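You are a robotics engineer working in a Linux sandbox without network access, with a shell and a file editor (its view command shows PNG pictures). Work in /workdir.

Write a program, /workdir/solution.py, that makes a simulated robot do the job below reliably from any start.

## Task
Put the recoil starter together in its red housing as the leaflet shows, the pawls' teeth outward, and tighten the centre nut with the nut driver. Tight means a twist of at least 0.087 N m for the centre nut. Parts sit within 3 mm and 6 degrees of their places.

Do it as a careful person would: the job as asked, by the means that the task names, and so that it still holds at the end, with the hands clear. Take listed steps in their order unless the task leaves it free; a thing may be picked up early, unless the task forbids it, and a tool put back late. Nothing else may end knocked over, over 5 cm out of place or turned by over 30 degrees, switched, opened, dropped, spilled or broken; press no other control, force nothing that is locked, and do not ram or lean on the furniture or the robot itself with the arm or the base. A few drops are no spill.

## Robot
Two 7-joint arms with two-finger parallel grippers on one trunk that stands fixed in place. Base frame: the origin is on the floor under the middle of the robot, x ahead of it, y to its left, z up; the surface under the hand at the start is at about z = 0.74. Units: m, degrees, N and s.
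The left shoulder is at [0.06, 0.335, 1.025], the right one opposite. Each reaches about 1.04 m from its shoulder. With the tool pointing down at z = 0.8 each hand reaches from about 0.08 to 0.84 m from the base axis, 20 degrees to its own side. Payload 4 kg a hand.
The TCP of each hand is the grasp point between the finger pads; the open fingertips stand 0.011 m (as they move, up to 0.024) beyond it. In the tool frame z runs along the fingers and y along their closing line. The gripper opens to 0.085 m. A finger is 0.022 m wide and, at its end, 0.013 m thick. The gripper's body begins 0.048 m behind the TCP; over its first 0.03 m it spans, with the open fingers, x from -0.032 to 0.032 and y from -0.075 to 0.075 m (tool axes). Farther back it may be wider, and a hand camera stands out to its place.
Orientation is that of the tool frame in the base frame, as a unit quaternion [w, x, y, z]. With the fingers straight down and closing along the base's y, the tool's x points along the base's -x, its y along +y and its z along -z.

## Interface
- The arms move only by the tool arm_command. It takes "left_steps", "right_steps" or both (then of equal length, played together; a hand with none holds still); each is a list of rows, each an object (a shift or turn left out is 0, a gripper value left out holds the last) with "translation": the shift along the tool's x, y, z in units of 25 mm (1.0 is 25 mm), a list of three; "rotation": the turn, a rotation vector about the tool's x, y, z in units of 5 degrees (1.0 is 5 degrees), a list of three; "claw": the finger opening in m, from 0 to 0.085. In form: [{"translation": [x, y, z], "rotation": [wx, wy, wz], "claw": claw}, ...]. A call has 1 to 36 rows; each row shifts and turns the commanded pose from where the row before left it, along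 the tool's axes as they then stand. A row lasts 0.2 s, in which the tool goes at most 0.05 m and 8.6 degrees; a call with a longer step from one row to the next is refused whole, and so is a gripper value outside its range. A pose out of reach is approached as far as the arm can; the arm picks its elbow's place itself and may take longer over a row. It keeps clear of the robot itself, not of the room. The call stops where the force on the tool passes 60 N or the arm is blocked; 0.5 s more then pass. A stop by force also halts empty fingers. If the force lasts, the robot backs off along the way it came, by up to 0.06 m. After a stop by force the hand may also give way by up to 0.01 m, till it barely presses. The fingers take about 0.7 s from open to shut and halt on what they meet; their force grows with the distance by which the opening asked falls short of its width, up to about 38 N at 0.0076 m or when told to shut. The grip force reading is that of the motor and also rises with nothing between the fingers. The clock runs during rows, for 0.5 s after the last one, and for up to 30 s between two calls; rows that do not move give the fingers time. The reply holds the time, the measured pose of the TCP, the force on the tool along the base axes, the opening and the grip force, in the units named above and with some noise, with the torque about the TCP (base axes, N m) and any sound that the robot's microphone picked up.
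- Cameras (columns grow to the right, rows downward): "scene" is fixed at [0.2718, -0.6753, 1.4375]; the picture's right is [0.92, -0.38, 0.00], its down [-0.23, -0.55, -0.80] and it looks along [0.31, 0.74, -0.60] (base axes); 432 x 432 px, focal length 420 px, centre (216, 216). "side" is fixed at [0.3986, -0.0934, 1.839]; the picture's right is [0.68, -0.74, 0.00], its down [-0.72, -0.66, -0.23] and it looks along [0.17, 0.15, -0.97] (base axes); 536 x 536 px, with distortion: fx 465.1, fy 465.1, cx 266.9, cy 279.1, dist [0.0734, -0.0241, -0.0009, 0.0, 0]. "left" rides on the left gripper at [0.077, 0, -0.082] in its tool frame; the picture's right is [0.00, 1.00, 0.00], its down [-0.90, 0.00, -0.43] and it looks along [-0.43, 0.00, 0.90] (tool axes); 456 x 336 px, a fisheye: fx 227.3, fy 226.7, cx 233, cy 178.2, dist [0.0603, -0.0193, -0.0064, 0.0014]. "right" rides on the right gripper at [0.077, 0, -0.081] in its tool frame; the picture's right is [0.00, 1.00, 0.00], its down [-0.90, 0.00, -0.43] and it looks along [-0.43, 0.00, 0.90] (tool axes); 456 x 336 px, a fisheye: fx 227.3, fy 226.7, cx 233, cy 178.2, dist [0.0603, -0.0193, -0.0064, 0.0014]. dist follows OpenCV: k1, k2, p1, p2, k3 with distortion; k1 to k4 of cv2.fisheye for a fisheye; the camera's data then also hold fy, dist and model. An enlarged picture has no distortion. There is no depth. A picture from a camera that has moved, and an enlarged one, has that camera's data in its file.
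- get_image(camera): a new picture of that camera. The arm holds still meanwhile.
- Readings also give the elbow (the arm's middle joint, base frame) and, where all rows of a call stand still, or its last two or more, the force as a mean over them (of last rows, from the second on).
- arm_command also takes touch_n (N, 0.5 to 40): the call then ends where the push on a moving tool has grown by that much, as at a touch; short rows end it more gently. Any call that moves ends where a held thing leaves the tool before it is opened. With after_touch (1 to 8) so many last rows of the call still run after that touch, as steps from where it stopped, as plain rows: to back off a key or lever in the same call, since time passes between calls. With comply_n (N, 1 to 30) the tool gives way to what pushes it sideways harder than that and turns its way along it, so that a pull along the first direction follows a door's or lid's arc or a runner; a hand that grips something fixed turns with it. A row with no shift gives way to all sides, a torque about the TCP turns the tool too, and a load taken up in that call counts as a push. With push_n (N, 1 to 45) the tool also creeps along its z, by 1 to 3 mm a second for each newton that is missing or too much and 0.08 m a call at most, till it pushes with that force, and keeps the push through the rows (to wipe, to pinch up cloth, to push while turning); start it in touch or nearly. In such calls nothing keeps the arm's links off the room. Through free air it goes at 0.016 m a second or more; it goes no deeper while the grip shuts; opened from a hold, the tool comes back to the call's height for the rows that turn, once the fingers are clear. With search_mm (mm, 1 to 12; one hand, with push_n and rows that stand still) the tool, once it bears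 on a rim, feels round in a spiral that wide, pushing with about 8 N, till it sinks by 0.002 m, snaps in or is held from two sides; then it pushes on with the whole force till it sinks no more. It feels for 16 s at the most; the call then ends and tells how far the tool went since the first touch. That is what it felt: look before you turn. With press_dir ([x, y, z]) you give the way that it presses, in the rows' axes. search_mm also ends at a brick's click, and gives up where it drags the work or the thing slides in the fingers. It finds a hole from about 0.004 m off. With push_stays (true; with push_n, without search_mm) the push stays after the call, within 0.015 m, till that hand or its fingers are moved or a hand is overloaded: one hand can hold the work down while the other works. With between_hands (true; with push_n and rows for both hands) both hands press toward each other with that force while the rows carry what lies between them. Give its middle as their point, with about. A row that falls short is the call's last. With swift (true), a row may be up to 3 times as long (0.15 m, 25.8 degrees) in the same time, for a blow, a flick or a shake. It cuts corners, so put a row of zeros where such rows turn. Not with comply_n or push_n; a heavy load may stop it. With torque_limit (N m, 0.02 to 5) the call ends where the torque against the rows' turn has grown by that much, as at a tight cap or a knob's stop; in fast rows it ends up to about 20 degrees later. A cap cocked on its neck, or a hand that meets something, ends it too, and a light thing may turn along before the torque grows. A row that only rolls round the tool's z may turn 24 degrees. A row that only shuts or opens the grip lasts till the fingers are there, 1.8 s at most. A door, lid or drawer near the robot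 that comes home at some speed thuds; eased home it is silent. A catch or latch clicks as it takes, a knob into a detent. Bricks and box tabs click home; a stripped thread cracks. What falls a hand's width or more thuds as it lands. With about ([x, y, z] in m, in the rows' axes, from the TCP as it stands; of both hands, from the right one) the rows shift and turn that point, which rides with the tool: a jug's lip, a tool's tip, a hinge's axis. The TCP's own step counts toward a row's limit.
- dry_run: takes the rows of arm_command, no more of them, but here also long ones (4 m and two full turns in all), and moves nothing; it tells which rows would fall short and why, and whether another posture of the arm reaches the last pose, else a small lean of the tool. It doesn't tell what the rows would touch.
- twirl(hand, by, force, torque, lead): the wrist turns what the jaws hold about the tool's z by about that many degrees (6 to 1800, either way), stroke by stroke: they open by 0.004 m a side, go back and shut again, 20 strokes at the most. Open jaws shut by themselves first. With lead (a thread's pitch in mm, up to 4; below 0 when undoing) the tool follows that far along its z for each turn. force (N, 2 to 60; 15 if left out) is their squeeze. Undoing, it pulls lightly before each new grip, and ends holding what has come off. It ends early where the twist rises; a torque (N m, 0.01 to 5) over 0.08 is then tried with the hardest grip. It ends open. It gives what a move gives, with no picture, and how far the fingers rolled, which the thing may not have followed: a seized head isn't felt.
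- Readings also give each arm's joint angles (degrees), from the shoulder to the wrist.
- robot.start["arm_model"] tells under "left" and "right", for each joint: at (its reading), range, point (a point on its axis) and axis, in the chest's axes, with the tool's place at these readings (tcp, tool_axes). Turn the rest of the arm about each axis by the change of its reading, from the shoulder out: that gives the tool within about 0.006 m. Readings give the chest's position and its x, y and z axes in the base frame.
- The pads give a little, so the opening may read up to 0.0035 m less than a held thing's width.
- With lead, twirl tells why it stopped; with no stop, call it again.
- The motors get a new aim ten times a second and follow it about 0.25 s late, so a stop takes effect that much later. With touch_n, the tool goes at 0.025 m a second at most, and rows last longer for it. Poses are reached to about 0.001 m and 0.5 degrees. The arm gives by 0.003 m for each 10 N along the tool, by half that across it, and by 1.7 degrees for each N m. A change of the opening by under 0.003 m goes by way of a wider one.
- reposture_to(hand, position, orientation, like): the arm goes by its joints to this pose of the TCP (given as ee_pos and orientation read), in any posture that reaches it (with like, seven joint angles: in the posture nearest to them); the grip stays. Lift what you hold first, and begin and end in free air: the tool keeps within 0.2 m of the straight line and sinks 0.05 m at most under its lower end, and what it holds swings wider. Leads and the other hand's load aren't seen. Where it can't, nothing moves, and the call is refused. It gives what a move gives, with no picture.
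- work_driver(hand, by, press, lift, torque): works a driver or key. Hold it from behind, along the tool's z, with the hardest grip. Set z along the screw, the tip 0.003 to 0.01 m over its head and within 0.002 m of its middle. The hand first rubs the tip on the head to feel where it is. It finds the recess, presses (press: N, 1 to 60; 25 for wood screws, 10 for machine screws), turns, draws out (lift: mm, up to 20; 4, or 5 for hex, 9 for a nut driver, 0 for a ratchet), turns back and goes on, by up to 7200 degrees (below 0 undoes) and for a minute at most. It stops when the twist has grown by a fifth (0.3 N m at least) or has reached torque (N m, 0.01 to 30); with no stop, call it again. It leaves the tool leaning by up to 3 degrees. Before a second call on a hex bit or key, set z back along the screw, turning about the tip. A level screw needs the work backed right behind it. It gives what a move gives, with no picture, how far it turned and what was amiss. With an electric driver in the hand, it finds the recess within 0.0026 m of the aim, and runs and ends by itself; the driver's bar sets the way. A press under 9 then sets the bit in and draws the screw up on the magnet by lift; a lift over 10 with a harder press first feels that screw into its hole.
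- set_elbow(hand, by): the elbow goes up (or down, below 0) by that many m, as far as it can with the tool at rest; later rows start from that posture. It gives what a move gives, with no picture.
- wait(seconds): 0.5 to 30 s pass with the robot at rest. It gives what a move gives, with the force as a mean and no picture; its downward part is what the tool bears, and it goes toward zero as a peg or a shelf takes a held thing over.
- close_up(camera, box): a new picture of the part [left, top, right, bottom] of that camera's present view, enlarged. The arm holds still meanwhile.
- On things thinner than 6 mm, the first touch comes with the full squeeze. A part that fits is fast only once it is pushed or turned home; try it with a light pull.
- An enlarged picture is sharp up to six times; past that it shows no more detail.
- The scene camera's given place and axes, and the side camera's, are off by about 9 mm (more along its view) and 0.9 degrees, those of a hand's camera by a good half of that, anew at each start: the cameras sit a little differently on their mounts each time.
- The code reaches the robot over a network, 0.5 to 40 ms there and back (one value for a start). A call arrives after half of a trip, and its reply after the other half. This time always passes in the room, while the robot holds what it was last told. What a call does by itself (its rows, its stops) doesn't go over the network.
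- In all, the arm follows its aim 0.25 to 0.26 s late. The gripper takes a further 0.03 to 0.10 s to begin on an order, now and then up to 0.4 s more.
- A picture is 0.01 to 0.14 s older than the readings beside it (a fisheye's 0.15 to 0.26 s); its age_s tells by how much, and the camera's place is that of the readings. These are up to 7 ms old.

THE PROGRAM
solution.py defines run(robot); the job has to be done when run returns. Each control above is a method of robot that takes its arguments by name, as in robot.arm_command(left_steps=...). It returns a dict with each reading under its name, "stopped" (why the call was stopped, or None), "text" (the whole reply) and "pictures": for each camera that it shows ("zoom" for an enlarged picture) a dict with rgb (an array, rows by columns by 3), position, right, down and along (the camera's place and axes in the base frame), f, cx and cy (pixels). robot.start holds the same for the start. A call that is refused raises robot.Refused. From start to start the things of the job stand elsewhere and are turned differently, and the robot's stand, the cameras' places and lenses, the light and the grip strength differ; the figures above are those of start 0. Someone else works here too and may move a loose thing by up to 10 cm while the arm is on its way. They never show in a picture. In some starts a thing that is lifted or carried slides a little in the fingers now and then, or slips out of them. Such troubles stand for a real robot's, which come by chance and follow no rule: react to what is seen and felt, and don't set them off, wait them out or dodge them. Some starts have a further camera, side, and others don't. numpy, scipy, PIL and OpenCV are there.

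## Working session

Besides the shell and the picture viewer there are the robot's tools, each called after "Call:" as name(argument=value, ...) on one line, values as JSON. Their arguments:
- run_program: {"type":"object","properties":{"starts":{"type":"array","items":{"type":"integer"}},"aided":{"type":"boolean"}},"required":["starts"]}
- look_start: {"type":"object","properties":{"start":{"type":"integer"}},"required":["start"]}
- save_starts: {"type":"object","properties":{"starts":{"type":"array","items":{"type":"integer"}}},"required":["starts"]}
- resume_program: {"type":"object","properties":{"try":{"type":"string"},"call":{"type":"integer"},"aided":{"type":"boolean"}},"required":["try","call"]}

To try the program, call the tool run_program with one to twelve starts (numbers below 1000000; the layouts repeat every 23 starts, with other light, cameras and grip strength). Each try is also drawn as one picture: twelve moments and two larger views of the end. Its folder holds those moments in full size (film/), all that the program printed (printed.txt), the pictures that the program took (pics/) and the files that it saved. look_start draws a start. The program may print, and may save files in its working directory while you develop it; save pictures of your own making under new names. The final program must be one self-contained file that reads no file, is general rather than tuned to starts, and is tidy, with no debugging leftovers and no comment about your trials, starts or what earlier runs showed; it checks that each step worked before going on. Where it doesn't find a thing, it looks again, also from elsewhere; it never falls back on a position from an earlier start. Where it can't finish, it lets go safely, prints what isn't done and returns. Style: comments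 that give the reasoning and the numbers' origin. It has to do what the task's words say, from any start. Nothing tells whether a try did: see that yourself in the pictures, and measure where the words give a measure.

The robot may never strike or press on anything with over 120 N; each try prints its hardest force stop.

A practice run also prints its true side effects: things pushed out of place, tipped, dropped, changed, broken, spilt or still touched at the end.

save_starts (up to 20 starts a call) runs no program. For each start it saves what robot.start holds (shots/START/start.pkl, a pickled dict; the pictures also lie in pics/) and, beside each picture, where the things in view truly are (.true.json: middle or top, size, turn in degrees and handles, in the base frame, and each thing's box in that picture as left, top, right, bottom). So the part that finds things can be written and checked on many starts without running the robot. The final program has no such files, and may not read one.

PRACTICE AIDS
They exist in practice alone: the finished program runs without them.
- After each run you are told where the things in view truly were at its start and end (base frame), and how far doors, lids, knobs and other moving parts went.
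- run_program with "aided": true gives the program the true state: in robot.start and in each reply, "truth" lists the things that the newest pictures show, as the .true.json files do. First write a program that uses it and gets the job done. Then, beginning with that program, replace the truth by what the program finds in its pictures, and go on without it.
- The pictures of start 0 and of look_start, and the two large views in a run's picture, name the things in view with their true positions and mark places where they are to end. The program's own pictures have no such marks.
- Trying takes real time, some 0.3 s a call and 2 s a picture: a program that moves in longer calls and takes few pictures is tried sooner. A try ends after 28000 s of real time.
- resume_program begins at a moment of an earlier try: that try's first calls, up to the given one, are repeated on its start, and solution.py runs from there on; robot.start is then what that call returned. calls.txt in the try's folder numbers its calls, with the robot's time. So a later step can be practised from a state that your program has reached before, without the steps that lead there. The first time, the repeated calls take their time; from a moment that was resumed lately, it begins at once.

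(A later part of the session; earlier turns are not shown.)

```bash
cd /workdir && cat src/c_view.py src/e_bench.py
```

```text
# ------------------------------------------------------------------------------------------------ vision

class View:
    """A picture with its lens and the camera's pose (x right, y down, z along the view)."""

    def __init__(self, picture, pose):
        self.rgb = np.asarray(picture['rgb'])[..., :3]
        self.focal = np.array([picture['f'], picture.get('fy', picture['f'])], float)
        self.principal = np.array([picture['cx'], picture['cy']], float)
        self.fisheye = picture['dist'] if picture.get('model') == 'fisheye' else None
        self.pose, self.eye = pose, pose[:3, 3]
        self.fields = {}

    def _bend(self, theta):
        return theta * (1 + sum(k * theta ** (2 * i + 2) for i, k in enumerate(self.fisheye)))

    def project(self, P):
        v = (np.asarray(P) - self.eye) @ self.pose[:3, :3]
        if self.fisheye is None:
            return self.principal + self.focal * v[..., :2] / np.maximum(v[..., 2:], 1e-3)
        rho = np.linalg.norm(v[..., :2], axis=-1, keepdims=True) + 1e-12
        return self.principal + self.focal * v[..., :2] / rho * self._bend(np.arctan2(rho, v[..., 2:]))

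    def ray(self, uv):
        v = (np.asarray(uv, float) - self.principal) / self.focal
        if self.fisheye is not None:
            rho = np.linalg.norm(v, axis=-1, keepdims=True) + 1e-12
            theta = np.linspace(0, 1.4, 200)
            v = v / rho * np.tan(np.interp(rho, self._bend(theta), theta))
        return unit(np.concatenate([v, np.ones_like(v[..., :1])], -1) @ self.pose[:3, :3].T)

    def on_level(self, uv, z):
        ray = self.ray(uv)
        return self.eye + ray * (z - self.eye[2]) / np.minimum(ray[..., 2:], -0.05)

    def inside(self, uv, margin=2):
        return ((uv >= margin) & (uv < np.array(self.rgb.shape[1::-1]) - 1 - margin)).all(-1)

    def scale(self, point):
        """Pixels per metre at a point."""
        return self.focal[0] / max(np.dot(point - self.eye, self.pose[:3, 2]), 0.02)

    def plan(self, centre, half, pixel):
        """The picture as it falls on the level square round a point, and each pixel's place there."""
        g = np.arange(-half, half, pixel)
        P = np.dstack([*np.meshgrid(centre[0] + g, centre[1] + g), np.full((len(g), len(g)), centre[2])])
        smooth = cv2.GaussianBlur(self.rgb, (0, 0), 0.4 * pixel * self.scale(centre))
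        return lookup(smooth, self.project(P)), P

    def field(self, blur):
        blur = round(max(blur, 0.8) * 4) / 4
        if blur not in self.fields:
            self.fields[blur] = edge_field(self.rgb, blur)
        return self.fields[blur]

    def edges(self, shape, T, blockers=()):
        """A shape's visible edge points, with their pixels and their normals in the picture."""
        P, D = shape.seen(T, self.eye, blockers)
        uv = self.project(P)
        along = self.project(P + 0.1 * MM * D) - uv
        return P, uv, unit(np.c_[along[:, 1], -along[:, 0]])


LYING = [2 * MM, 2 * MM, 0.02 * MM, 0.03, 0.03, 5]        # the slack of a thing that lies on a known level
FAINT_EDGE = 0.02       # the table's brush marks and the cameras' grain stay below this step per blur radius


def lookup(image, uv):
    uv = np.asarray(uv, np.float32)
    return cv2.remap(image, uv[..., 0], uv[..., 1], cv2.INTER_LINEAR)


def tones(rgb, blur):
    """The smoothed picture on a logarithmic scale, on which an edge's step hardly depends on the light."""
    return cv2.GaussianBlur(np.log(rgb.astype(np.float32) + 25), (0, 0), blur)


def edge_field(rgb, blur):
    """Edge directions as doubled-angle vectors: about 1 long on a clear edge and 0 on a plain surface."""
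    smooth = tones(rgb, 0.8 * blur)
    gx, gy = (cv2.Sobel(smooth, cv2.CV_32F, i, 1 - i, scale=blur / 8) for i in (1, 0))
    xx, xy, yy = (cv2.GaussianBlur((a * b).mean(2), (0, 0), 0.6 * blur) for a, b in ((gx, gx), (gx, gy), (gy, gy)))
    return np.dstack([xx - yy, 2 * xy]) / (xx + yy + FAINT_EDGE ** 2)[..., None]


def doubled(normals):
    return np.c_[normals[:, 0] ** 2 - normals[:, 1] ** 2, 2 * normals[:, 0] * normals[:, 1]]


def agreement(shape, T, views, blockers=(), tolerance=0.3 * MM):
    """How well the pictures' edges follow a shape's: 0 for chance, 1 for a clear edge all along."""
    scores = []
    for view in views:
        _, uv, normals = view.edges(shape, T, blockers)
        keep = view.inside(uv)
        if keep.sum() < 8:
            scores.append(0.0)
            continue
        field = view.field(tolerance * view.scale(shape.centre(T)))
        scores.append((lookup(field, uv[None, keep])[0] * doubled(normals[keep])).sum(1).mean())
    return float(np.mean(scores))


def novelty(shape, T, view, known, tolerance):
    """Like agreement, but it does not count edges that run along known ones (their pixels and normals)."""
    _, uv, normals = view.edges(shape, T)
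    scale = view.scale(shape.centre(T))
    scores = (lookup(view.field(tolerance * scale), uv[None])[0] * doubled(normals)).sum(1)
    near = (np.abs(known[0] - uv.mean(0)) < 1.5 * shape.radius * scale).all(1)
    apart, across = (uv[:, None] - known[0][near]) / scale, known[1][near]
    explained = ((np.abs((apart * across).sum(2)) < tolerance + 0.8 * MM) & (np.abs(normals @ across.T) > 0.8)
                 & (np.linalg.norm(apart, axis=2) < tolerance + 2.5 * MM)).any(1)
    return float((scores * view.inside(uv) * np.where(explained, 0.25, 1)).mean())


def search(shape, poses, view, reach, tolerance, blockers=()):
    """Slides the edges of each pose over the picture, level and up to reach to every side.

    Returns a map of the agreement for each pose, and the shift that each cell of the maps stands for."""
    outlines = [view.edges(shape, T, blockers) for T in poses]
    points = np.vstack([P for P, _, _ in outlines] + [poses[0][:3, 3]])
    height = np.median(points[:, 2])
    centre = view.on_level(view.project(points.mean(0)), height)
    pixel = tolerance / 1.5
    spots = [(view.on_level(uv, height) - centre)[:, :2] / pixel for _, uv, _ in outlines]
    size, n = int(np.abs(np.vstack(spots)).max(initial=0)) + 2, round(reach / pixel)
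    image, places = view.plan(centre, (size + n + 0.25) * pixel, pixel)
    field = edge_field(image, 1.5) * view.inside(view.project(places), 2 + 3 * tolerance * view.scale(centre))[..., None]
    maps, field = [], cv2.split(field.astype(np.float32))
    for (_, uv, normals), spot in zip(outlines, spots):
        along = (view.on_level(uv + normals[:, ::-1] * (1, -1), height) - centre)[:, :2] / pixel - spot
        template = np.zeros((2 * size + 1, 2 * size + 1, 2), np.float32)
        u, v = np.round(spot + size).astype(int).T
        np.add.at(template, (v, u), -doubled(unit(along)) / max(len(uv), 20))
        maps.append(sum(cv2.matchTemplate(f, t, cv2.TM_CCORR) for f, t in zip(field, cv2.split(template))))
    return np.array(maps), places[size:-size, size:-size] - centre


def fit(shape, T, views, slack, reach=1.5 * MM, blockers=(), axes=np.eye(3)):
    """Refines a pose until the shape's edges lie on the pictures' edges.

    slack tells how far the pose may be off along (metres) and about (degrees) each of the axes."""
    stiffness = 1 / np.r_[slack[:3], np.radians(slack[3:])] ** 2
    moved = np.zeros(6)
    images = [tones(view.rgb, max(0.8, 0.15 * MM * view.scale(shape.centre(T)))) for view in views]
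    for width in np.geomspace(reach, 0.35 * MM, 7):
        centre = shape.centre(T)
        rows, misses, weights = [], [], []
        for view, image in zip(views, images):
            P, uv, normals = view.edges(shape, T, blockers)
            keep = view.inside(uv, 4)
            if keep.sum() < 4:
                continue
            P, uv, normals = P[keep], uv[keep], normals[keep]
            span = max(width * view.scale(centre), 1.5)
            offsets = np.arange(-round(4 * span) - 2, round(4 * span) + 3) / 2
            across = uv[:, None] + offsets[:, None] * normals[:, None]
            sideways = 1.5 * normals[:, None, ::-1] * (1, -1)
            profile = sum(lookup(image, across + k * sideways) for k in (-1, 0, 1)) / 3
            step = np.linalg.norm(profile[:, 4:] - profile[:, :-4], axis=2)
            offsets = offsets[2:-2]
            # Of the steps along each normal, the clear and near one is taken.
            crest = (step >= np.roll(step, 1, 1)) & (step >= np.roll(step, -1, 1))
            merit = crest * step / (step + 0.15) * np.exp(-0.5 * (offsets / span) ** 2)
            pick = merit[:, 1:-1].argmax(1) + 1
            left, top, right = (step[np.arange(len(P)), pick + k] for k in (-1, 0, 1))
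            found = offsets[pick] + np.clip(0.25 * (right - left) / np.maximum(2 * top - left - right, 1e-6), -.25, .25)
            slope = np.stack([((view.project(P + MM * a) - uv) * normals).sum(1) / MM for a in np.eye(3)], 1)
            size = np.linalg.norm(slope, axis=1)
            rows.append(np.c_[slope @ axes, np.cross(P - centre, slope) @ axes] / size[:, None])
            misses.append(found / size)
            weights.append(merit.any(1) * top / (top + 0.08))
        if not rows:
            break
        J, miss, weight = np.vstack(rows), np.concatenate(misses), np.concatenate(weights)
        change = np.zeros(6)
        for _ in range(4):      # an edge is taken to be good to 0.5 mm, as neighbouring points err together
            w = weight / (1 + ((miss - J @ change) / (0.6 * width)) ** 2) / (0.5 * MM) ** 2
            change = np.linalg.solve((J.T * w) @ J + np.diag(stiffness), (J.T * w) @ miss - stiffness * moved)
        moved += change
        T = shifted(turned(T, Rotation.from_rotvec(axes @ change[3:]).as_matrix(), centre), axes @ change[:3])
    return T


def best_fit(shape, starts, views, enough, slack, reach=1.5 * MM, blockers=(), axes=np.eye(3)):
    """Fits from one start after another, the likeliest first, till one agrees enough. Returns (agreement, pose)."""
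    best = (-1.0, None)
    for start in starts:
        pose = fit(shape, start, views, slack, reach, blockers, axes)
        score = agreement(shape, pose, views, blockers)
        if score > best[0] + 0.01:
            best = score, pose
        if score > enough:
            break
    return best


def refine(shape, T, views, reach, twist, blockers=()):
    """Refines the pose of a thing whose height is known, and which may be off by reach and by twist degrees."""
    step = math.degrees(1.5 * MM / shape.radius)
    poses = [turned(T, turn(Z, k * step), shape.centre(T)) for k in range(-int(twist / step), int(twist / step) + 1)]
    searches = [search(shape, poses, view, reach, 0.9 * MM, blockers) for view in views]
    shifts = searches[0][1]
    total = sum(maps for maps, _ in searches) - 0.05 * np.linalg.norm(shifts, axis=2) / reach
    k, i, j = np.unravel_index(total.argmax(), total.shape)
    return fit(shape, shifted(poses[k], shifts[i, j]), views, LYING, blockers=blockers)


def locate(shape, views, guess, floor, reach=20 * MM, blockers=()):
    """Finds how a part lies near a guess, from pictures taken from two sides. Returns (agreement, pose)."""
    step = math.degrees(2.4 * MM / shape.radius)        # its far corners are then within about 1 mm
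    poses = [shape.resting(R, guess, floor) for rest in shape.rests for R in rest.rotations(min(step, 12))]
    centres = np.array([shape.centre(T) for T in poses])
    scores, spots = 0, []
    for view in views:
        maps, shifts = search(shape, poses, view, reach, 0.7 * MM, blockers)
        maps = (maps - 0.05 * np.linalg.norm(shifts, axis=2) / reach).reshape(len(poses), -1)      # of twins, the nearer
        scores = scores + maps.max(1)
        spots.append(view.project(centres + shifts.reshape(-1, 3)[maps.argmax(1)]))
    results = []
    for i in np.argsort(-scores)[:4]:
        T = shifted(poses[i], triangulate(views, [uv[i] for uv in spots]) - centres[i])
        if abs(T[2, 3] - poses[i][2, 3]) < 40 * MM:
            T = fit(shape, T, views, [3 * MM] * 3 + [3, 3, 10], blockers=blockers)
            results.append((agreement(shape, T, views, blockers), T))
    return max(results, key=lambda result: result[0], default=(0.0, poses[0]))


def triangulate(views, pixels):
    A, b = np.zeros((3, 3)), np.zeros(3)
    for view, uv in zip(views, pixels):
        ray = view.ray(uv)
        across = np.eye(3) - np.outer(ray, ray)
        A, b = A + across, b + across @ view.eye
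    return np.linalg.lstsq(A, b, rcond=None)[0]


def channels(rgb):
    return cv2.split(cv2.GaussianBlur(rgb.astype(np.float32), (0, 0), 0.8))


def is_red(rgb):
    r, g, b = channels(rgb)
    return (r - g > 0.28 * r + 4) & (b > g - 0.07 * r)


def is_warm(rgb):
    """Orange, also where glare has paled it to the colour of wood."""
    r, g, b = channels(rgb)
    return (r - b > 0.27 * r) & (r - g > 0.1 * r) & (g > b)


def blobs(mask):
    """The connected patches of a mask, largest first."""
    count, labels, stats, _ = cv2.connectedComponentsWithStats(mask.astype(np.uint8), connectivity=4)
    order = sorted(range(1, count), key=lambda i: -stats[i, cv2.CC_STAT_AREA])
    return [labels == i for i in order[:40] if stats[i, cv2.CC_STAT_AREA] > 8]


def pixels(mask):
    return np.argwhere(mask)[:, ::-1].astype(float)


# ------------------------------------------------------------------------------------------------- bench

class Thing:
    def __init__(self, shape, pose):
        self.shape, self.pose = shape, pose
        self.measured = False       # seen from close by, and not disturbed since
        self.seated = False

    @property
    def centre(self):
        return self.shape.centre(self.pose)

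    @property
    def bottom(self):
        return self.shape.lowest(self.pose)

    @property
    def rest(self):
        return min(self.shape.rests, key=lambda rest: angle(self.pose[:3, :3] @ rest.down, -Z))

    def skin(self):
        return apply(self.pose, self.shape.skin)

    def distance(self, P):
        return self.shape.distance(apply(inv(self.pose), P))


class Bench:
    """What is known of the table and the things on it."""

    def __init__(self, housing_pose):
        self.housing = Thing(HOUSING, housing_pose)
        self.table = housing_pose[2, 3]
        self.things = [self.housing]

    def on_post(self, height):
        return apply(self.housing.pose, Z * height * MM)

    def near(self, point, radius, ignore=None):
        return [thing for thing in self.things
                if thing is not ignore and flat_distance(thing.centre, point) < radius + thing.shape.radius]

    def support(self, point, ignore=None):
        """The height of the topmost thing under a point, and that thing (None for the table)."""
        plumb = np.array([*point[:2], self.table]) + np.outer(np.arange(0.1, 0, -0.25 * MM), Z)
        tops = [(plumb[thing.distance(plumb) < 1e-6, 2].max(initial=0), thing) for thing in self.near(point, 0, ignore)]
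        return max([(self.table, None), *tops], key=lambda top: top[0])

    def room(self, thing, radius=0.05):
        """The gap between a thing and its nearest neighbour, below 0 where they cut into each other."""
        skin = thing.skin()
        gaps = [min(other.distance(skin).min(), thing.distance(other.skin()).min())
                for other in self.near(thing.centre, thing.shape.radius + radius, thing)]
        return min(gaps, default=radius)

    def is_clear(self, tool, boxes, gap, ignore=None):
        """Whether the gripper's boxes stay above everything, with a gap to every side."""
        corners = apply(tool, box_corners(boxes))
        lows = corners[:, 2].reshape(-1, 8).min(1)
        shifts = gap * np.array([X, -X, Y, -Y])[:, None]
        for thing in self.near(tool[:3, 3], 0.2, ignore):
            skin = thing.skin()
            exposed = boxes[lows < skin[:, 2].max()]
            if len(exposed):
                skin = skin[(skin[:, 2] > lows.min()) & (np.abs(apply(inv(tool), skin)[:, :2]) < 0.12).all(1)]
                skin = skin[box_distance(apply(inv(tool), skin), exposed) < gap]
                if (thing.distance(corners + shifts).min() < 0
                        or (box_distance(apply(inv(tool), skin + shifts), exposed) < 0).any()):
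                    return False
        return lows.min() > self.table

    def free_spots(self, thing):
        """Flat places on the table or the holder with room for a thing and for fingers all round it."""
        post = self.on_post(0)
        grid = post + np.array(list(itertools.product(np.arange(-0.11, 0.2, 0.01), np.arange(-0.45, 0.5, 0.01), [0])))
        edges = np.vstack([other.skin() for other in self.things if other is not thing])
        room = cKDTree(edges[:, :2]).query(grid[:, :2])[0]
        for spot in grid[(room > thing.shape.radius + 25 * MM) & (grid[:, 0] > post[0] - 0.13 + thing.shape.radius)]:
            floor, support = self.support(spot, thing)
            if support is None or support.shape is HOLDER:
                yield np.array([*spot[:2], floor])

    def blockers(self, point, ignore=None):
        """What may hide the edges of a part that lies at a point."""
        return [(thing.shape, thing.pose) for thing in self.near(point, 0.04, ignore)
                if thing.shape not in (HOLDER, LEAFLET)]

    def identify(self, shape, views, guess, reach):
        """Looks for a part near a guess in a pair of close views. Returns (agreement, thing)."""
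        blockers = self.blockers(guess)
        score, T = locate(shape, views, guess, self.support(guess)[0], reach, blockers)
        thing = Thing(shape, T)
        floor, support = self.support(thing.centre)
        down = T[:3, :3] @ thing.rest.down
        # Two views give the height only to a millimetre or two, so it is taken from what bears the part.
        if angle(down, -Z) < 10 and abs(thing.bottom - floor) < 5 * MM:
            sight = np.mean([view.eye for view in views], axis=0) - thing.centre
            point = thing.centre + sight / sight[2] * (floor - thing.bottom)
            T = fit(shape, shape.resting(swing(down, -Z) @ T[:3, :3], point, floor), views, LYING, blockers=blockers)
            if agreement(shape, T, views, blockers) > 0.8 * score:
                thing.pose = T
        return score * (thing.bottom > floor - 3 * MM and self.is_plausible(thing, support)), thing

    def land(self, shape, T, eye):
        """Slides a sighted pose along the line of sight till it rests on something. None if no part lies so."""
        centre = shape.centre(T)
        for height in self.table + np.arange(66, -1, -2) * MM:
            point = centre + (eye - centre) / (eye[2] - centre[2]) * (height - shape.lowest(T))
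            floor, support = self.support(point)
            if abs(floor - height) < 1.5 * MM:
                thing = Thing(shape, shape.resting(T[:3, :3], point, floor))
                return thing if self.is_plausible(thing, support) else None
        return None

    def is_plausible(self, thing, support):
        """Rules out the leaflet's drawings, the housing's screws, and the hubs and holes of other parts."""
        if thing.centre[0] < self.housing.centre[0] - 0.16:        # the table's edge lies 0.17 before the post
            return False
        if support is not None and (support.shape in (LEAFLET, DRIVER) or support.shape.radius < thing.shape.radius):
            return False
        if any(flat_distance(thing.centre, other.centre) < max(6 * MM, thing.shape.radius / 2)
               for other in self.things if other.shape is not HOLDER):
            return False
        if thing.shape is not PAWL and any(flat_distance(thing.centre, screw) < 3.5 * MM
                                           for screw in apply(self.housing.pose, SCREWS)):
            return False
        return self.room(thing, 0) > -4 * MM

    def sightings(self, shape, views):
        """Things of this shape that the views may show, the likeliest first."""
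        found = []
        for merit, T, view in sorted(self.spots(shape, views), key=lambda spot: -spot[0])[:60]:
            thing = self.land(shape, T, view.eye)
            if thing and all(flat_distance(thing.centre, other.centre) > shape.radius for other in found):
                thing.merit = merit
                found.append(thing)
        return found

    def spots(self, shape, views):
        tolerance = float(np.clip(0.06 * shape.radius, 0.8 * MM, 4 * MM))
        step = min(15, math.degrees(3 * tolerance / shape.radius))
        rotations = [R for rest in shape.rests for R in rest.rotations(step)]
        around = np.round(regular(1.5 * min(shape.radius, 0.04) / tolerance, 32)).astype(int)
        for view in views:
            if shape is PAWL and is_warm(view.rgb).sum() < 50:
                continue
            known = [view.edges(thing.shape, thing.pose)[1:] for thing in self.things]
            known = [np.vstack(part) for part in zip(*known)]
            poses = [shape.resting(R, view.target, self.table + 6 * MM) for R in rotations]
            maps, shifts = search(shape, poses, view, view.radius, tolerance)
            best = maps.max(0)
            peaks = np.argwhere((best >= cv2.dilate(best, np.ones((9, 9), np.uint8))) & (best > 0.3))
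            for peak in sorted(peaks, key=lambda peak: -best[tuple(peak)])[:5 if shape.radius > 0.025 else 80]:
                k = maps[:, peak[0], peak[1]].argmax()
                T = shifted(poses[k], shifts[tuple(peak)])
                # Long straight edges fit a shape just as well a little farther on; a real part does not.
                beside = maps[k][tuple(np.clip(peak + around, 0, len(best) - 1).T)].max()
                if shape is not PAWL or is_warm(lookup(view.rgb, view.project(PAWL.centre(T))[None, None]))[0, 0]:
                    yield novelty(shape, T, view, known, tolerance) - 0.4 * max(beside, 0), T, view

    def add_leaflet(self, views):
        """Finds the leaflet, which stands behind the housing and faces the robot, by its lower edge."""
        foot = self.on_post(0) + 0.3 * X
        poses = [frame(turn(Z, yaw) @ turn(Y, -LEAFLET_SLOPE), foot) for yaw in range(-30, 31, 2)]
        searches = [search(LEAFLET, poses, view, 0.2, 4 * MM) for view in views]
        total = sum(maps for maps, _ in searches)
        k, i, j = np.unravel_index(total.argmax(), total.shape)
        if total[k, i, j] > 1:      # it shows in three or four views, with about 0.7 in each
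            self.things.append(Thing(LEAFLET, shifted(poses[k], searches[0][1][i, j])))
```

```bash
cd /workdir && cat src/d_hand.py src/f_plan.py
```

```text
# ------------------------------------------------------------------------------------------------- hands

WRIST_TO_TCP = 0.31
UPPER_ARM, FOREARM = 0.421, 0.314
ARM_REACH = 0.727       # shoulder to wrist, leaving the elbow bent by some 17 degrees
# A hand's roll counts from where its camera faces the shoulder and grows as the camera swings inward.
# The last joint ends near 0 and 350, so all work keeps to this range and never crosses its ends.
ROLL_RANGE = (10, 325)
POSTURE = [0, 20, -30, 85, 10, 80, 140]      # joint angles with the elbow up and the wrist unwound
ROW_SHIFT, ROW_TURN = 0.04, 8.0
STILL_ROWS = 3          # a picture matches the readings only once the arm has stood for this long


class Link:
    """The robot and its latest readings."""

    def __init__(self, robot):
        self.robot, self.readings = robot, robot.start

    def call(self, control, **arguments):
        try:
            reply = getattr(self.robot, control)(**arguments)
        except self.robot.Refused as refusal:
            raise Trouble(f'{control} was refused: {refusal}') from None
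        if 'left_ee_pos' in reply:
            self.readings = reply
        return reply


def camera_axes(picture):
    u, _, v = np.linalg.svd(np.array([picture['right'], picture['down'], picture['along']], float).T)
    return u @ v


def rows_between(poses):
    steps = [inv(a) @ b for a, b in zip(poses, poses[1:])]
    return [{'translation': (step[:3, 3] / 0.025).tolist(), 'rotation': (rotvec(step[:3, :3]) / 5).tolist()}
            for step in steps]


class Hand:
    def __init__(self, link, side):
        start = link.readings
        self.link, self.side, self.sign = link, side, 1 if side == 'left' else -1
        self.shoulder = np.array(start['chest position']) + start['arm_model'][side]['point'][1]
        self.aim = self.pose                    # the commanded pose, from which the rows count
        self.grip = None                        # how it holds a part, while it does
        self.astray = False                     # whether the arm has run into a joint's end or the like
        self.lens = start['pictures'][side]
        axes = camera_axes(self.lens)
        self.camera_turn = self.aim[:3, :3].T @ axes
        # The camera's true pose, relative to the TCP and the reported camera axes. Calibration corrects it.
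        self.mount = frame(p=axes.T @ (self.lens['position'] - self.aim[:3, 3]))

    @property
    def pose(self):
        w, x, y, z = self.link.readings[self.side + '_orientation']
        return frame(Rotation.from_quat([x, y, z, w]).as_matrix(), self.link.readings[self.side + '_ee_pos'])

    @property
    def opening(self):
        return self.link.readings[self.side + '_grip_width']

    @property
    def force(self):
        readings = self.link.readings
        return np.array(readings.get(self.side + '_mean force', readings[self.side + '_contact_force']))

    # ---- what the arm can do

    def outward(self, point):
        return unit((point - self.shoulder) * (1, 1, 0))

    def bearing(self, T):
        return heading(T[:3, 3] - WRIST_TO_TCP * T[:3, 2] - self.shoulder)

    def roll(self, T):
        upright = swing(T[:3, 2], -Z) @ T[:3, :3]
        return (self.sign * (heading(-upright[:, 0]) - self.bearing(T)) + 15) % 360 - 15

    def orientation(self, point, roll, lean=0.0):
        """The tool's axes for working at a point, with the fingers leaning away from the shoulder."""
        out = self.outward(point)
        return turn(np.cross(out, Z), lean) @ turn(Z, heading(out) + self.sign * roll) @ DOWN

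    def reaches(self, T):
        arm = T[:3, 3] - WRIST_TO_TCP * T[:3, 2] - self.shoulder
        length = np.linalg.norm(arm)
        if not 0.3 < length < ARM_REACH or not ROLL_RANGE[0] <= self.roll(T) <= ROLL_RANGE[1]:
            return False
        dip = math.acos((FOREARM ** 2 + length ** 2 - UPPER_ARM ** 2) / (2 * FOREARM * length))
        forearm = turn(np.cross(Z, arm), 0.6 * math.degrees(dip)) @ arm      # the elbow is up and somewhat out
        return angle(forearm, T[:3, 2]) < 108       # the wrist bends by 117 degrees at most

    # ---- moving

    def path(self, start, end, shift=ROW_SHIFT, turn_by=ROW_TURN):
        """Poses from start to end that roll the way round which the last joint allows."""
        yaws = [self.bearing(T) + self.sign * self.roll(T) for T in (start, end)]
        leans = [frame(swing(-Z, T[:3, 2]), T[:3, 3]) for T in (start, end)]
        turning = abs(yaws[1] - yaws[0]) + np.linalg.norm(rotvec(leans[0][:3, :3].T @ leans[1][:3, :3]))
        n = max(1, math.ceil(np.linalg.norm(end[:3, 3] - start[:3, 3]) / shift), math.ceil(turning / turn_by))
        return [blend(*leans, s) @ frame(turn(Z, yaws[0] + s * (yaws[1] - yaws[0])) @ DOWN)
                for s in np.arange(1, n + 1) / n]

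    def rows(self, waypoints, shift=ROW_SHIFT, turn_by=ROW_TURN):
        poses = [self.aim]
        for waypoint in waypoints:
            if np.abs(waypoint - poses[-1]).max() > 1e-6 or waypoint is waypoints[-1]:
                poses += self.path(poses[-1], waypoint, shift, turn_by)
        return rows_between(poses)

    def command(self, rows, **options):
        return self.link.call('arm_command', **{self.side + '_steps': rows}, **options)

    def follow(self, poses, **options):
        """Steps from pose to pose while in touch with the work. Returns why it stopped early, or None."""
        stopped = self.command(rows_between([self.pose, *poses]), **options)['stopped']
        self.aim = self.pose
        return stopped

    def move(self, *waypoints, opening=None, still=0, shift=ROW_SHIFT, touch=None):
        """Goes through the waypoints. With touch (N) it tells whether a touch ended the move early."""
        rows = self.rows(waypoints, shift) + [{} for _ in range(still)]
        if opening is not None:
            rows[0]['claw'] = float(np.clip(opening, 0, 0.085))
        for i in range(0, len(rows), 36):
            stopped = self.command(rows[i:i + 36], **({'touch_n': touch} if touch else {}))['stopped']
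            if stopped:
                self.aim = self.pose
                if touch and 'as much as was asked' in stopped:
                    return True
                raise Trouble(f'the {self.side} hand {stopped}')
        miss = inv(waypoints[-1]) @ self.pose
        if np.linalg.norm(miss[:3, 3]) > 8 * MM or np.linalg.norm(rotvec(miss[:3, :3])) > 5:
            log('short', self.link.readings['text'][:600], self.link.readings[self.side + '_joint angles'], waypoints[-1].round(3).tolist())
            self.aim, self.astray = self.pose, True
            raise Trouble(f'the {self.side} hand fell short')
        # The readings scatter by 0.5 mm round the commanded pose; a part of the difference is real drift.
        self.aim = blend(waypoints[-1], self.pose, 0.3)
        return False

    def nudge(self, by, touch=None, shift=4 * MM):
        """A short straight move. Counted from the measured pose, it takes out the joints' backlash."""
        return self.move(shifted(self.aim, by), touch=touch, shift=shift)

    def unwind(self, T):
        """Goes to a pose in free air by the joints, and so into the usual posture."""
        x, y, z, w = Rotation.from_matrix(T[:3, :3]).as_quat().tolist()
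        self.link.call('reposture_to', hand=self.side, position=T[:3, 3].tolist(), orientation=[w, x, y, z], like=POSTURE)
        self.aim, self.astray = self.pose, False

    def ease_wrist(self):
        """Rolls the last joint a third of the way back to the middle of its range."""
        roll = -self.sign * self.link.readings[self.side + '_joint angles'][6] / 3      # the arms are mirror images
        self.follow([self.pose @ frame(turn(Z, roll * k / 4)) for k in range(1, 5)])

    def set_opening(self, opening):
        self.command([{'claw': float(np.clip(opening, 0, 0.085))}])

    # ---- looking

    def camera(self, T):
        return frame(T[:3, :3] @ self.camera_turn, T[:3, 3]) @ self.mount

    def viewpoint(self, point, distance, roll, aside=0.0, slant=18.0, lean=0):
        """A pose that shows a point slant degrees off the tool's axis, where the fingers don't cover it."""
        eye = self.camera(np.eye(4))[:3, 3]
        sight = unit(np.array([-math.tan(math.radians(slant)), math.tan(math.radians(aside)), 1]))
        for leaning, rolled in itertools.product(range(lean, 50, 3), (roll, roll + 10, roll + 20)):
            R = self.orientation(point, rolled, leaning)
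            T = frame(R, point - R @ (eye + distance * sight))
            if self.reaches(T):
                return T
        return None

    def look(self, point, radius=None):
        """A picture from the hand's camera: all of it, or enlarged to some radius round a point."""
        if radius is None:
            picture = self.link.call('get_image', camera=self.side)['pictures'][self.side]
        else:
            wide = View(self.lens, self.camera(self.pose))
            size = np.array(wide.rgb.shape[1::-1])
            half = wide.focal[0] * math.atan(radius / np.linalg.norm(point - wide.eye))
            half = float(np.clip(half, size[0] / 12, size[1] / 2))      # sharp up to six times
            middle = np.clip(wide.project(point), half, size - half)
            box = [round(v) for v in (*(middle - half), *(middle + half))]
            picture = self.link.call('close_up', camera=self.side, box=box)['pictures']['zoom']
        reported = frame(camera_axes(picture), self.pose[:3, 3])
        view = View(picture, reported @ self.mount)
        view.reported, view.target, view.radius = reported, point, radius
        return view


def slot_pixels(view, middle):
    """Where a view shows the middles of the housing's slots, their angles round the post, and its foot."""
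    image, places = view.plan(middle, 0.1, 0.4 * MM)
    r, g, _ = channels(image)
    around = cv2.morphologyEx(r - g, cv2.MORPH_CLOSE, np.ones((23, 23), np.uint8))
    centres = []
    for blob in blobs((r - g < 0.5 * around) & (around > 12)):
        width, length = np.sqrt(12 * np.abs(np.linalg.eigvalsh(np.cov(places[blob][:, :2].T))))
        if 3.5 * MM < width < 7 * MM and 25 * MM < length < 31 * MM:        # a whole slot is 5 x 28 mm
            centres.append(places[blob].mean(0))
    if len(centres) < 9:
        return None
    centres = np.array(centres)
    circle = least_squares(lambda c: np.linalg.norm(centres[:, :2] - c[:2], axis=1) - c[2],
                           [*middle[:2], SLOT_RADIUS], loss='soft_l1', f_scale=MM, x_scale=MM)
    centres = centres[np.abs(circle.fun) < 1.5 * MM]
    if len(centres) < 9 or abs(circle.x[2] - SLOT_RADIUS) > 6 * MM:
        return None
    spokes = centres[:, :2] - circle.x[:2]
    return view.project(centres), np.arctan2(spokes[:, 1], spokes[:, 0]), np.r_[circle.x[:2], middle[2]]


def calibrate(sightings):
    """Fits the hands' camera mounts and the slot circle to (hand, view, pixels, angles, foot) sightings.

    Returns the circle's middle, the heading of one slot, and the typical miss in pixels."""
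    hands = list(dict.fromkeys(hand for hand, *_ in sightings))
    phase = np.angle(np.exp(18j * np.concatenate([s[3] for s in sightings])).mean()) / 18
    pitch = math.radians(20)

    def mount(hand, x):
        change = x[4 + 6 * hands.index(hand):][:6]
        return hand.mount @ frame(Rotation.from_rotvec(change[3:]).as_matrix(), change[:3])

    def misses(x):
        result = []
        for hand, view, uv, angles, _ in sightings:
            a = np.round((angles - phase) / pitch) * pitch + x[3]
            view.pose = view.reported @ mount(hand, x)
            view.eye = view.pose[:3, 3]
            result.append(view.project(x[:3] + SLOT_RADIUS * np.c_[np.cos(a), np.sin(a), 0 * a]) - uv)
        return np.concatenate(result).ravel()

    start = np.r_[np.mean([s[4] for s in sightings], axis=0), phase, np.zeros(6 * len(hands))]
    best = least_squares(misses, start, loss='soft_l1', f_scale=0.3, x_scale=MM).x
    miss = np.median(np.abs(misses(best)))
    for hand in hands:
        hand.mount = mount(hand, best)
    return best[:3], math.degrees(best[3]), miss


# ---------------------------------------------------------------------------------------------- planning

TRAVEL_HEIGHT = (STUD_TOP + 15) * MM    # above the table, for the lowest point of a hand and its load
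RELEASE_PLAY = 2.5 * MM                 # how far each finger opens to let go


class Grip:
    """A way for a hand to take a thing, and to let it go elsewhere."""

    def __init__(self, hand, thing, width, tool, hold, drop, play):
        self.hand, self.thing, self.width = hand, thing, width
        self.tool = tool        # the tool's pose as it takes the thing
        self.hold = hold        # the thing's pose in the tool frame
        self.drop = drop        # how far the thing falls when it is let go, because the hand can go no lower
        self.play = play        # between the thing and each open finger
        self.goal = None        # where the thing is to end
        self.fitting = False    # whether that is its seat

    def holds(self):
        return self.hand.opening > max(self.width - 5 * MM, 1.5 * MM)


def can_work(bench, hand, tool):
    """Whether a hand reaches a pose and the travelling height above it."""
    above = shifted(tool, Z * (bench.table + TRAVEL_HEIGHT + 35 * MM - tool[2, 3]))
    return hand.reaches(tool) and hand.reaches(above)


def placings(bench, thing, pinch, down, sunk, tilts, leans):
    """Where the pads can sit on a thing: (cost, tool, hold, drop), with the cost roughly in millimetres.

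    The thing is to be set down with its own direction down pointing down, sunk into a pocket by so much.
    The tool tilts about its closing line and leans across it."""
    axis = thing.pose[:3, :3] @ pinch.axis
    if abs(axis[2]) > 0.3:
        return
    closing, own_middle = unit(axis * (1, 1, 0)), pinch.patch.mean(0)
    middle = apply(thing.pose, own_middle)
    beside = max(bench.support(middle + k * closing * (pinch.width / 2 + 4 * MM), thing)[0] for k in (1, -1))
    floor = thing.bottom + pinch.ledge if pinch.ledge else min(beside, thing.bottom)
    gap = min(0.8 * MM, 0.12 * thing.shape.height)      # under the fingertips; thin parts leave less to spare
    pads = box_corners(gripper_boxes(pinch.width, 4 * MM)[[0, 1, 4, 5]])
    tip = tip_length(pinch.width)
    # The patch's middle lies u along the pads' width and v behind their ends.
    u, v = np.meshgrid(np.arange(-8, 9, 2) * MM, np.arange(-2, 12, 0.2) * MM, indexing='ij')
    spots = np.dstack([u, 0 * u, tip - v])
    for sign, tilt in itertools.product((1, -1), tilts):
        square = turn(Z, heading(sign * closing) - 90) @ DOWN @ turn(Y, tilt)
        held = square.T @ swing(axis, closing) @ thing.pose[:3, :3]       # the pads square the thing up
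        up = -held @ down
        if angle(up, -Z) > 56:
            continue
        patch = (pinch.patch - own_middle) @ held.T
        depth = np.minimum(11 * MM - np.abs(u[..., None] + patch[:, 0]), v[..., None] - patch[:, 2])
        bite = np.clip(depth / (2 * MM), 0, 1).mean(2)
        underside = ((thing.shape.skin - own_middle) @ held.T @ up).min() + spots @ up
        drop = np.maximum(0, underside + max(sunk, pinch.ledge) + gap - (pads @ up).min())
        cost = (10 * (1 - bite) + (1.2 * drop + 0.25 * np.abs(u) + 0.05 * v) / MM
                + 0.05 * abs(tilt) + 0.002 * (tilt ** 2 + angle(up, -Z) ** 2))
        for lean in leans:
            R = turn(np.cross(closing, Z), lean) @ square
            allowed = (middle[2] + (pads @ R[2]).min() - spots @ R[2] > floor + gap) & (bite > 0.2) & (drop < 4 * MM)
            costs = np.where(allowed, cost + 0.4 * abs(lean), np.inf)
            for i, j in enumerate(costs.argmin(1)):
                if allowed[i, j]:
                    yield (costs[i, j], frame(R, middle - R @ spots[i, j]),
                           frame(held, spots[i, j] - held @ own_middle), drop[i, j])


def grips(bench, hands, thing, pinches, *manner):
    """The ways in which a hand can take a thing without touching anything else, the best first."""
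    options = []
    for pinch in pinches:
        for cost, tool, hold, drop in placings(bench, thing, pinch, *manner):
            for rank, hand in enumerate(hands):
                if np.linalg.norm(tool[:3, 3] - WRIST_TO_TCP * tool[:3, 2] - hand.shoulder) < ARM_REACH:
                    handicap = cost + rank + 0.005 * abs(hand.roll(tool) - 60)
                    options += [(handicap + extra, Grip(hand, thing, pinch.width, tool, hold, drop, play))
                                for extra, play in ((0, 4 * MM), (3, 2 * MM))]
    for _, grip in sorted(options, key=lambda option: option[0])[:4000]:
        if (can_work(bench, grip.hand, grip.tool)
                and box_distance(apply(grip.hold, thing.shape.skin), gripper_boxes(grip.width + 2 * MM)).min() > 0
                and bench.is_clear(grip.tool, gripper_boxes(grip.width, grip.play), 0.75 * grip.play, thing)):
            yield grip


def choose_goal(bench, grip, goals, lifts=(0.0,), twist=0):
    """Gives a grip the goal that needs the least lift, and a roll nearest to twist. Tells whether there is one."""
    hand, boxes = grip.hand, gripper_boxes(grip.width, RELEASE_PLAY)
    tools = [tool for tool in (goal @ inv(grip.hold) for goal in goals) if can_work(bench, hand, tool)]
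    tools.sort(key=lambda tool: abs(abs(hand.roll(tool) - hand.roll(grip.tool)) - twist))
    for lift, tool in itertools.product(lifts, tools):
        if bench.is_clear(shifted(tool, Z * (grip.drop + lift)), boxes, 1.5 * MM, grip.thing):
            grip.goal, grip.drop = tool @ grip.hold, grip.drop + lift
            return True
    return False


def plan_fitting(bench, hands, thing, goals):
    """A grip that brings an upright part to one of its seats, or None."""
    shape = thing.shape
    tilts = [0] if shape in (NUT, PAWL) else [0, 8, -8, 16, -16, 24, -24]
    # The stud meets the palm before the two lowest parts are home, so they slide the last bit down the post.
    lifts = np.arange(18 if shape in (CASSETTE, BLUE_WASHER) else 1) * MM
    pinches = [pinch for pinch in shape.pinches if not pinch.rough]
    options = grips(bench, hands, thing, pinches, -Z, POCKET_DEPTH * MM * (shape is PAWL), tilts, [0])
    for grip in itertools.islice(options, 300):
        if choose_goal(bench, grip, goals, lifts):
            grip.fitting = True
            return grip
    return None


def choose_spot(bench, hands, grip, down, twist, spots=None):
    """Gives a grip a goal on a free spot, from where one of the hands can later fit the thing."""
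    thing = grip.thing

    def strain(hand, point):        # with the fingers straight down, a hand reaches 0.70 from its shoulder
        return max(0.0, flat_distance(hand.shoulder, point) - 0.67)

    def awkwardness(spot):
        fitting = min(strain(hand, spot) + 3 * strain(hand, bench.on_post(0)) for hand in hands)
        return flat_distance(spot, thing.centre) + 20 * (fitting + strain(grip.hand, spot))

    for spot in sorted(bench.free_spots(thing) if spots is None else spots, key=awkwardness)[:40:8]:
        goals = [thing.shape.resting(turn(Z, yaw) @ swing(down, -Z), spot, spot[2]) for yaw in range(0, 360, 20)]
        if choose_goal(bench, grip, goals, twist=twist):
            return True
    return False


def plan_move(bench, hands, thing, flip):
    """A grip that sets a thing down on a free spot, as it lies or turned onto its next side; or None."""
    shape, rest = thing.shape, thing.rest
    down, pinches = rest.down, shape.pinches
    if flip:
        axis = unit(np.cross(rest.down, rest.onto))
        down = turn(axis, angle(rest.down, rest.onto) - rest.short) @ rest.down
        pinches = [pinch for pinch in pinches if abs(pinch.axis @ axis) > 0.99]
    spots = list(bench.free_spots(thing))
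    tilts = range(-56, 57, 7 if flip else 14)
    for grip in itertools.islice(grips(bench, hands, thing, pinches, down, 0, tilts, [0, 6, -6, 12, -12]), 60):
        if choose_spot(bench, hands, grip, down, 0 if flip else 40, spots):       # its yaw may have been the hindrance
            return grip
    return None
```

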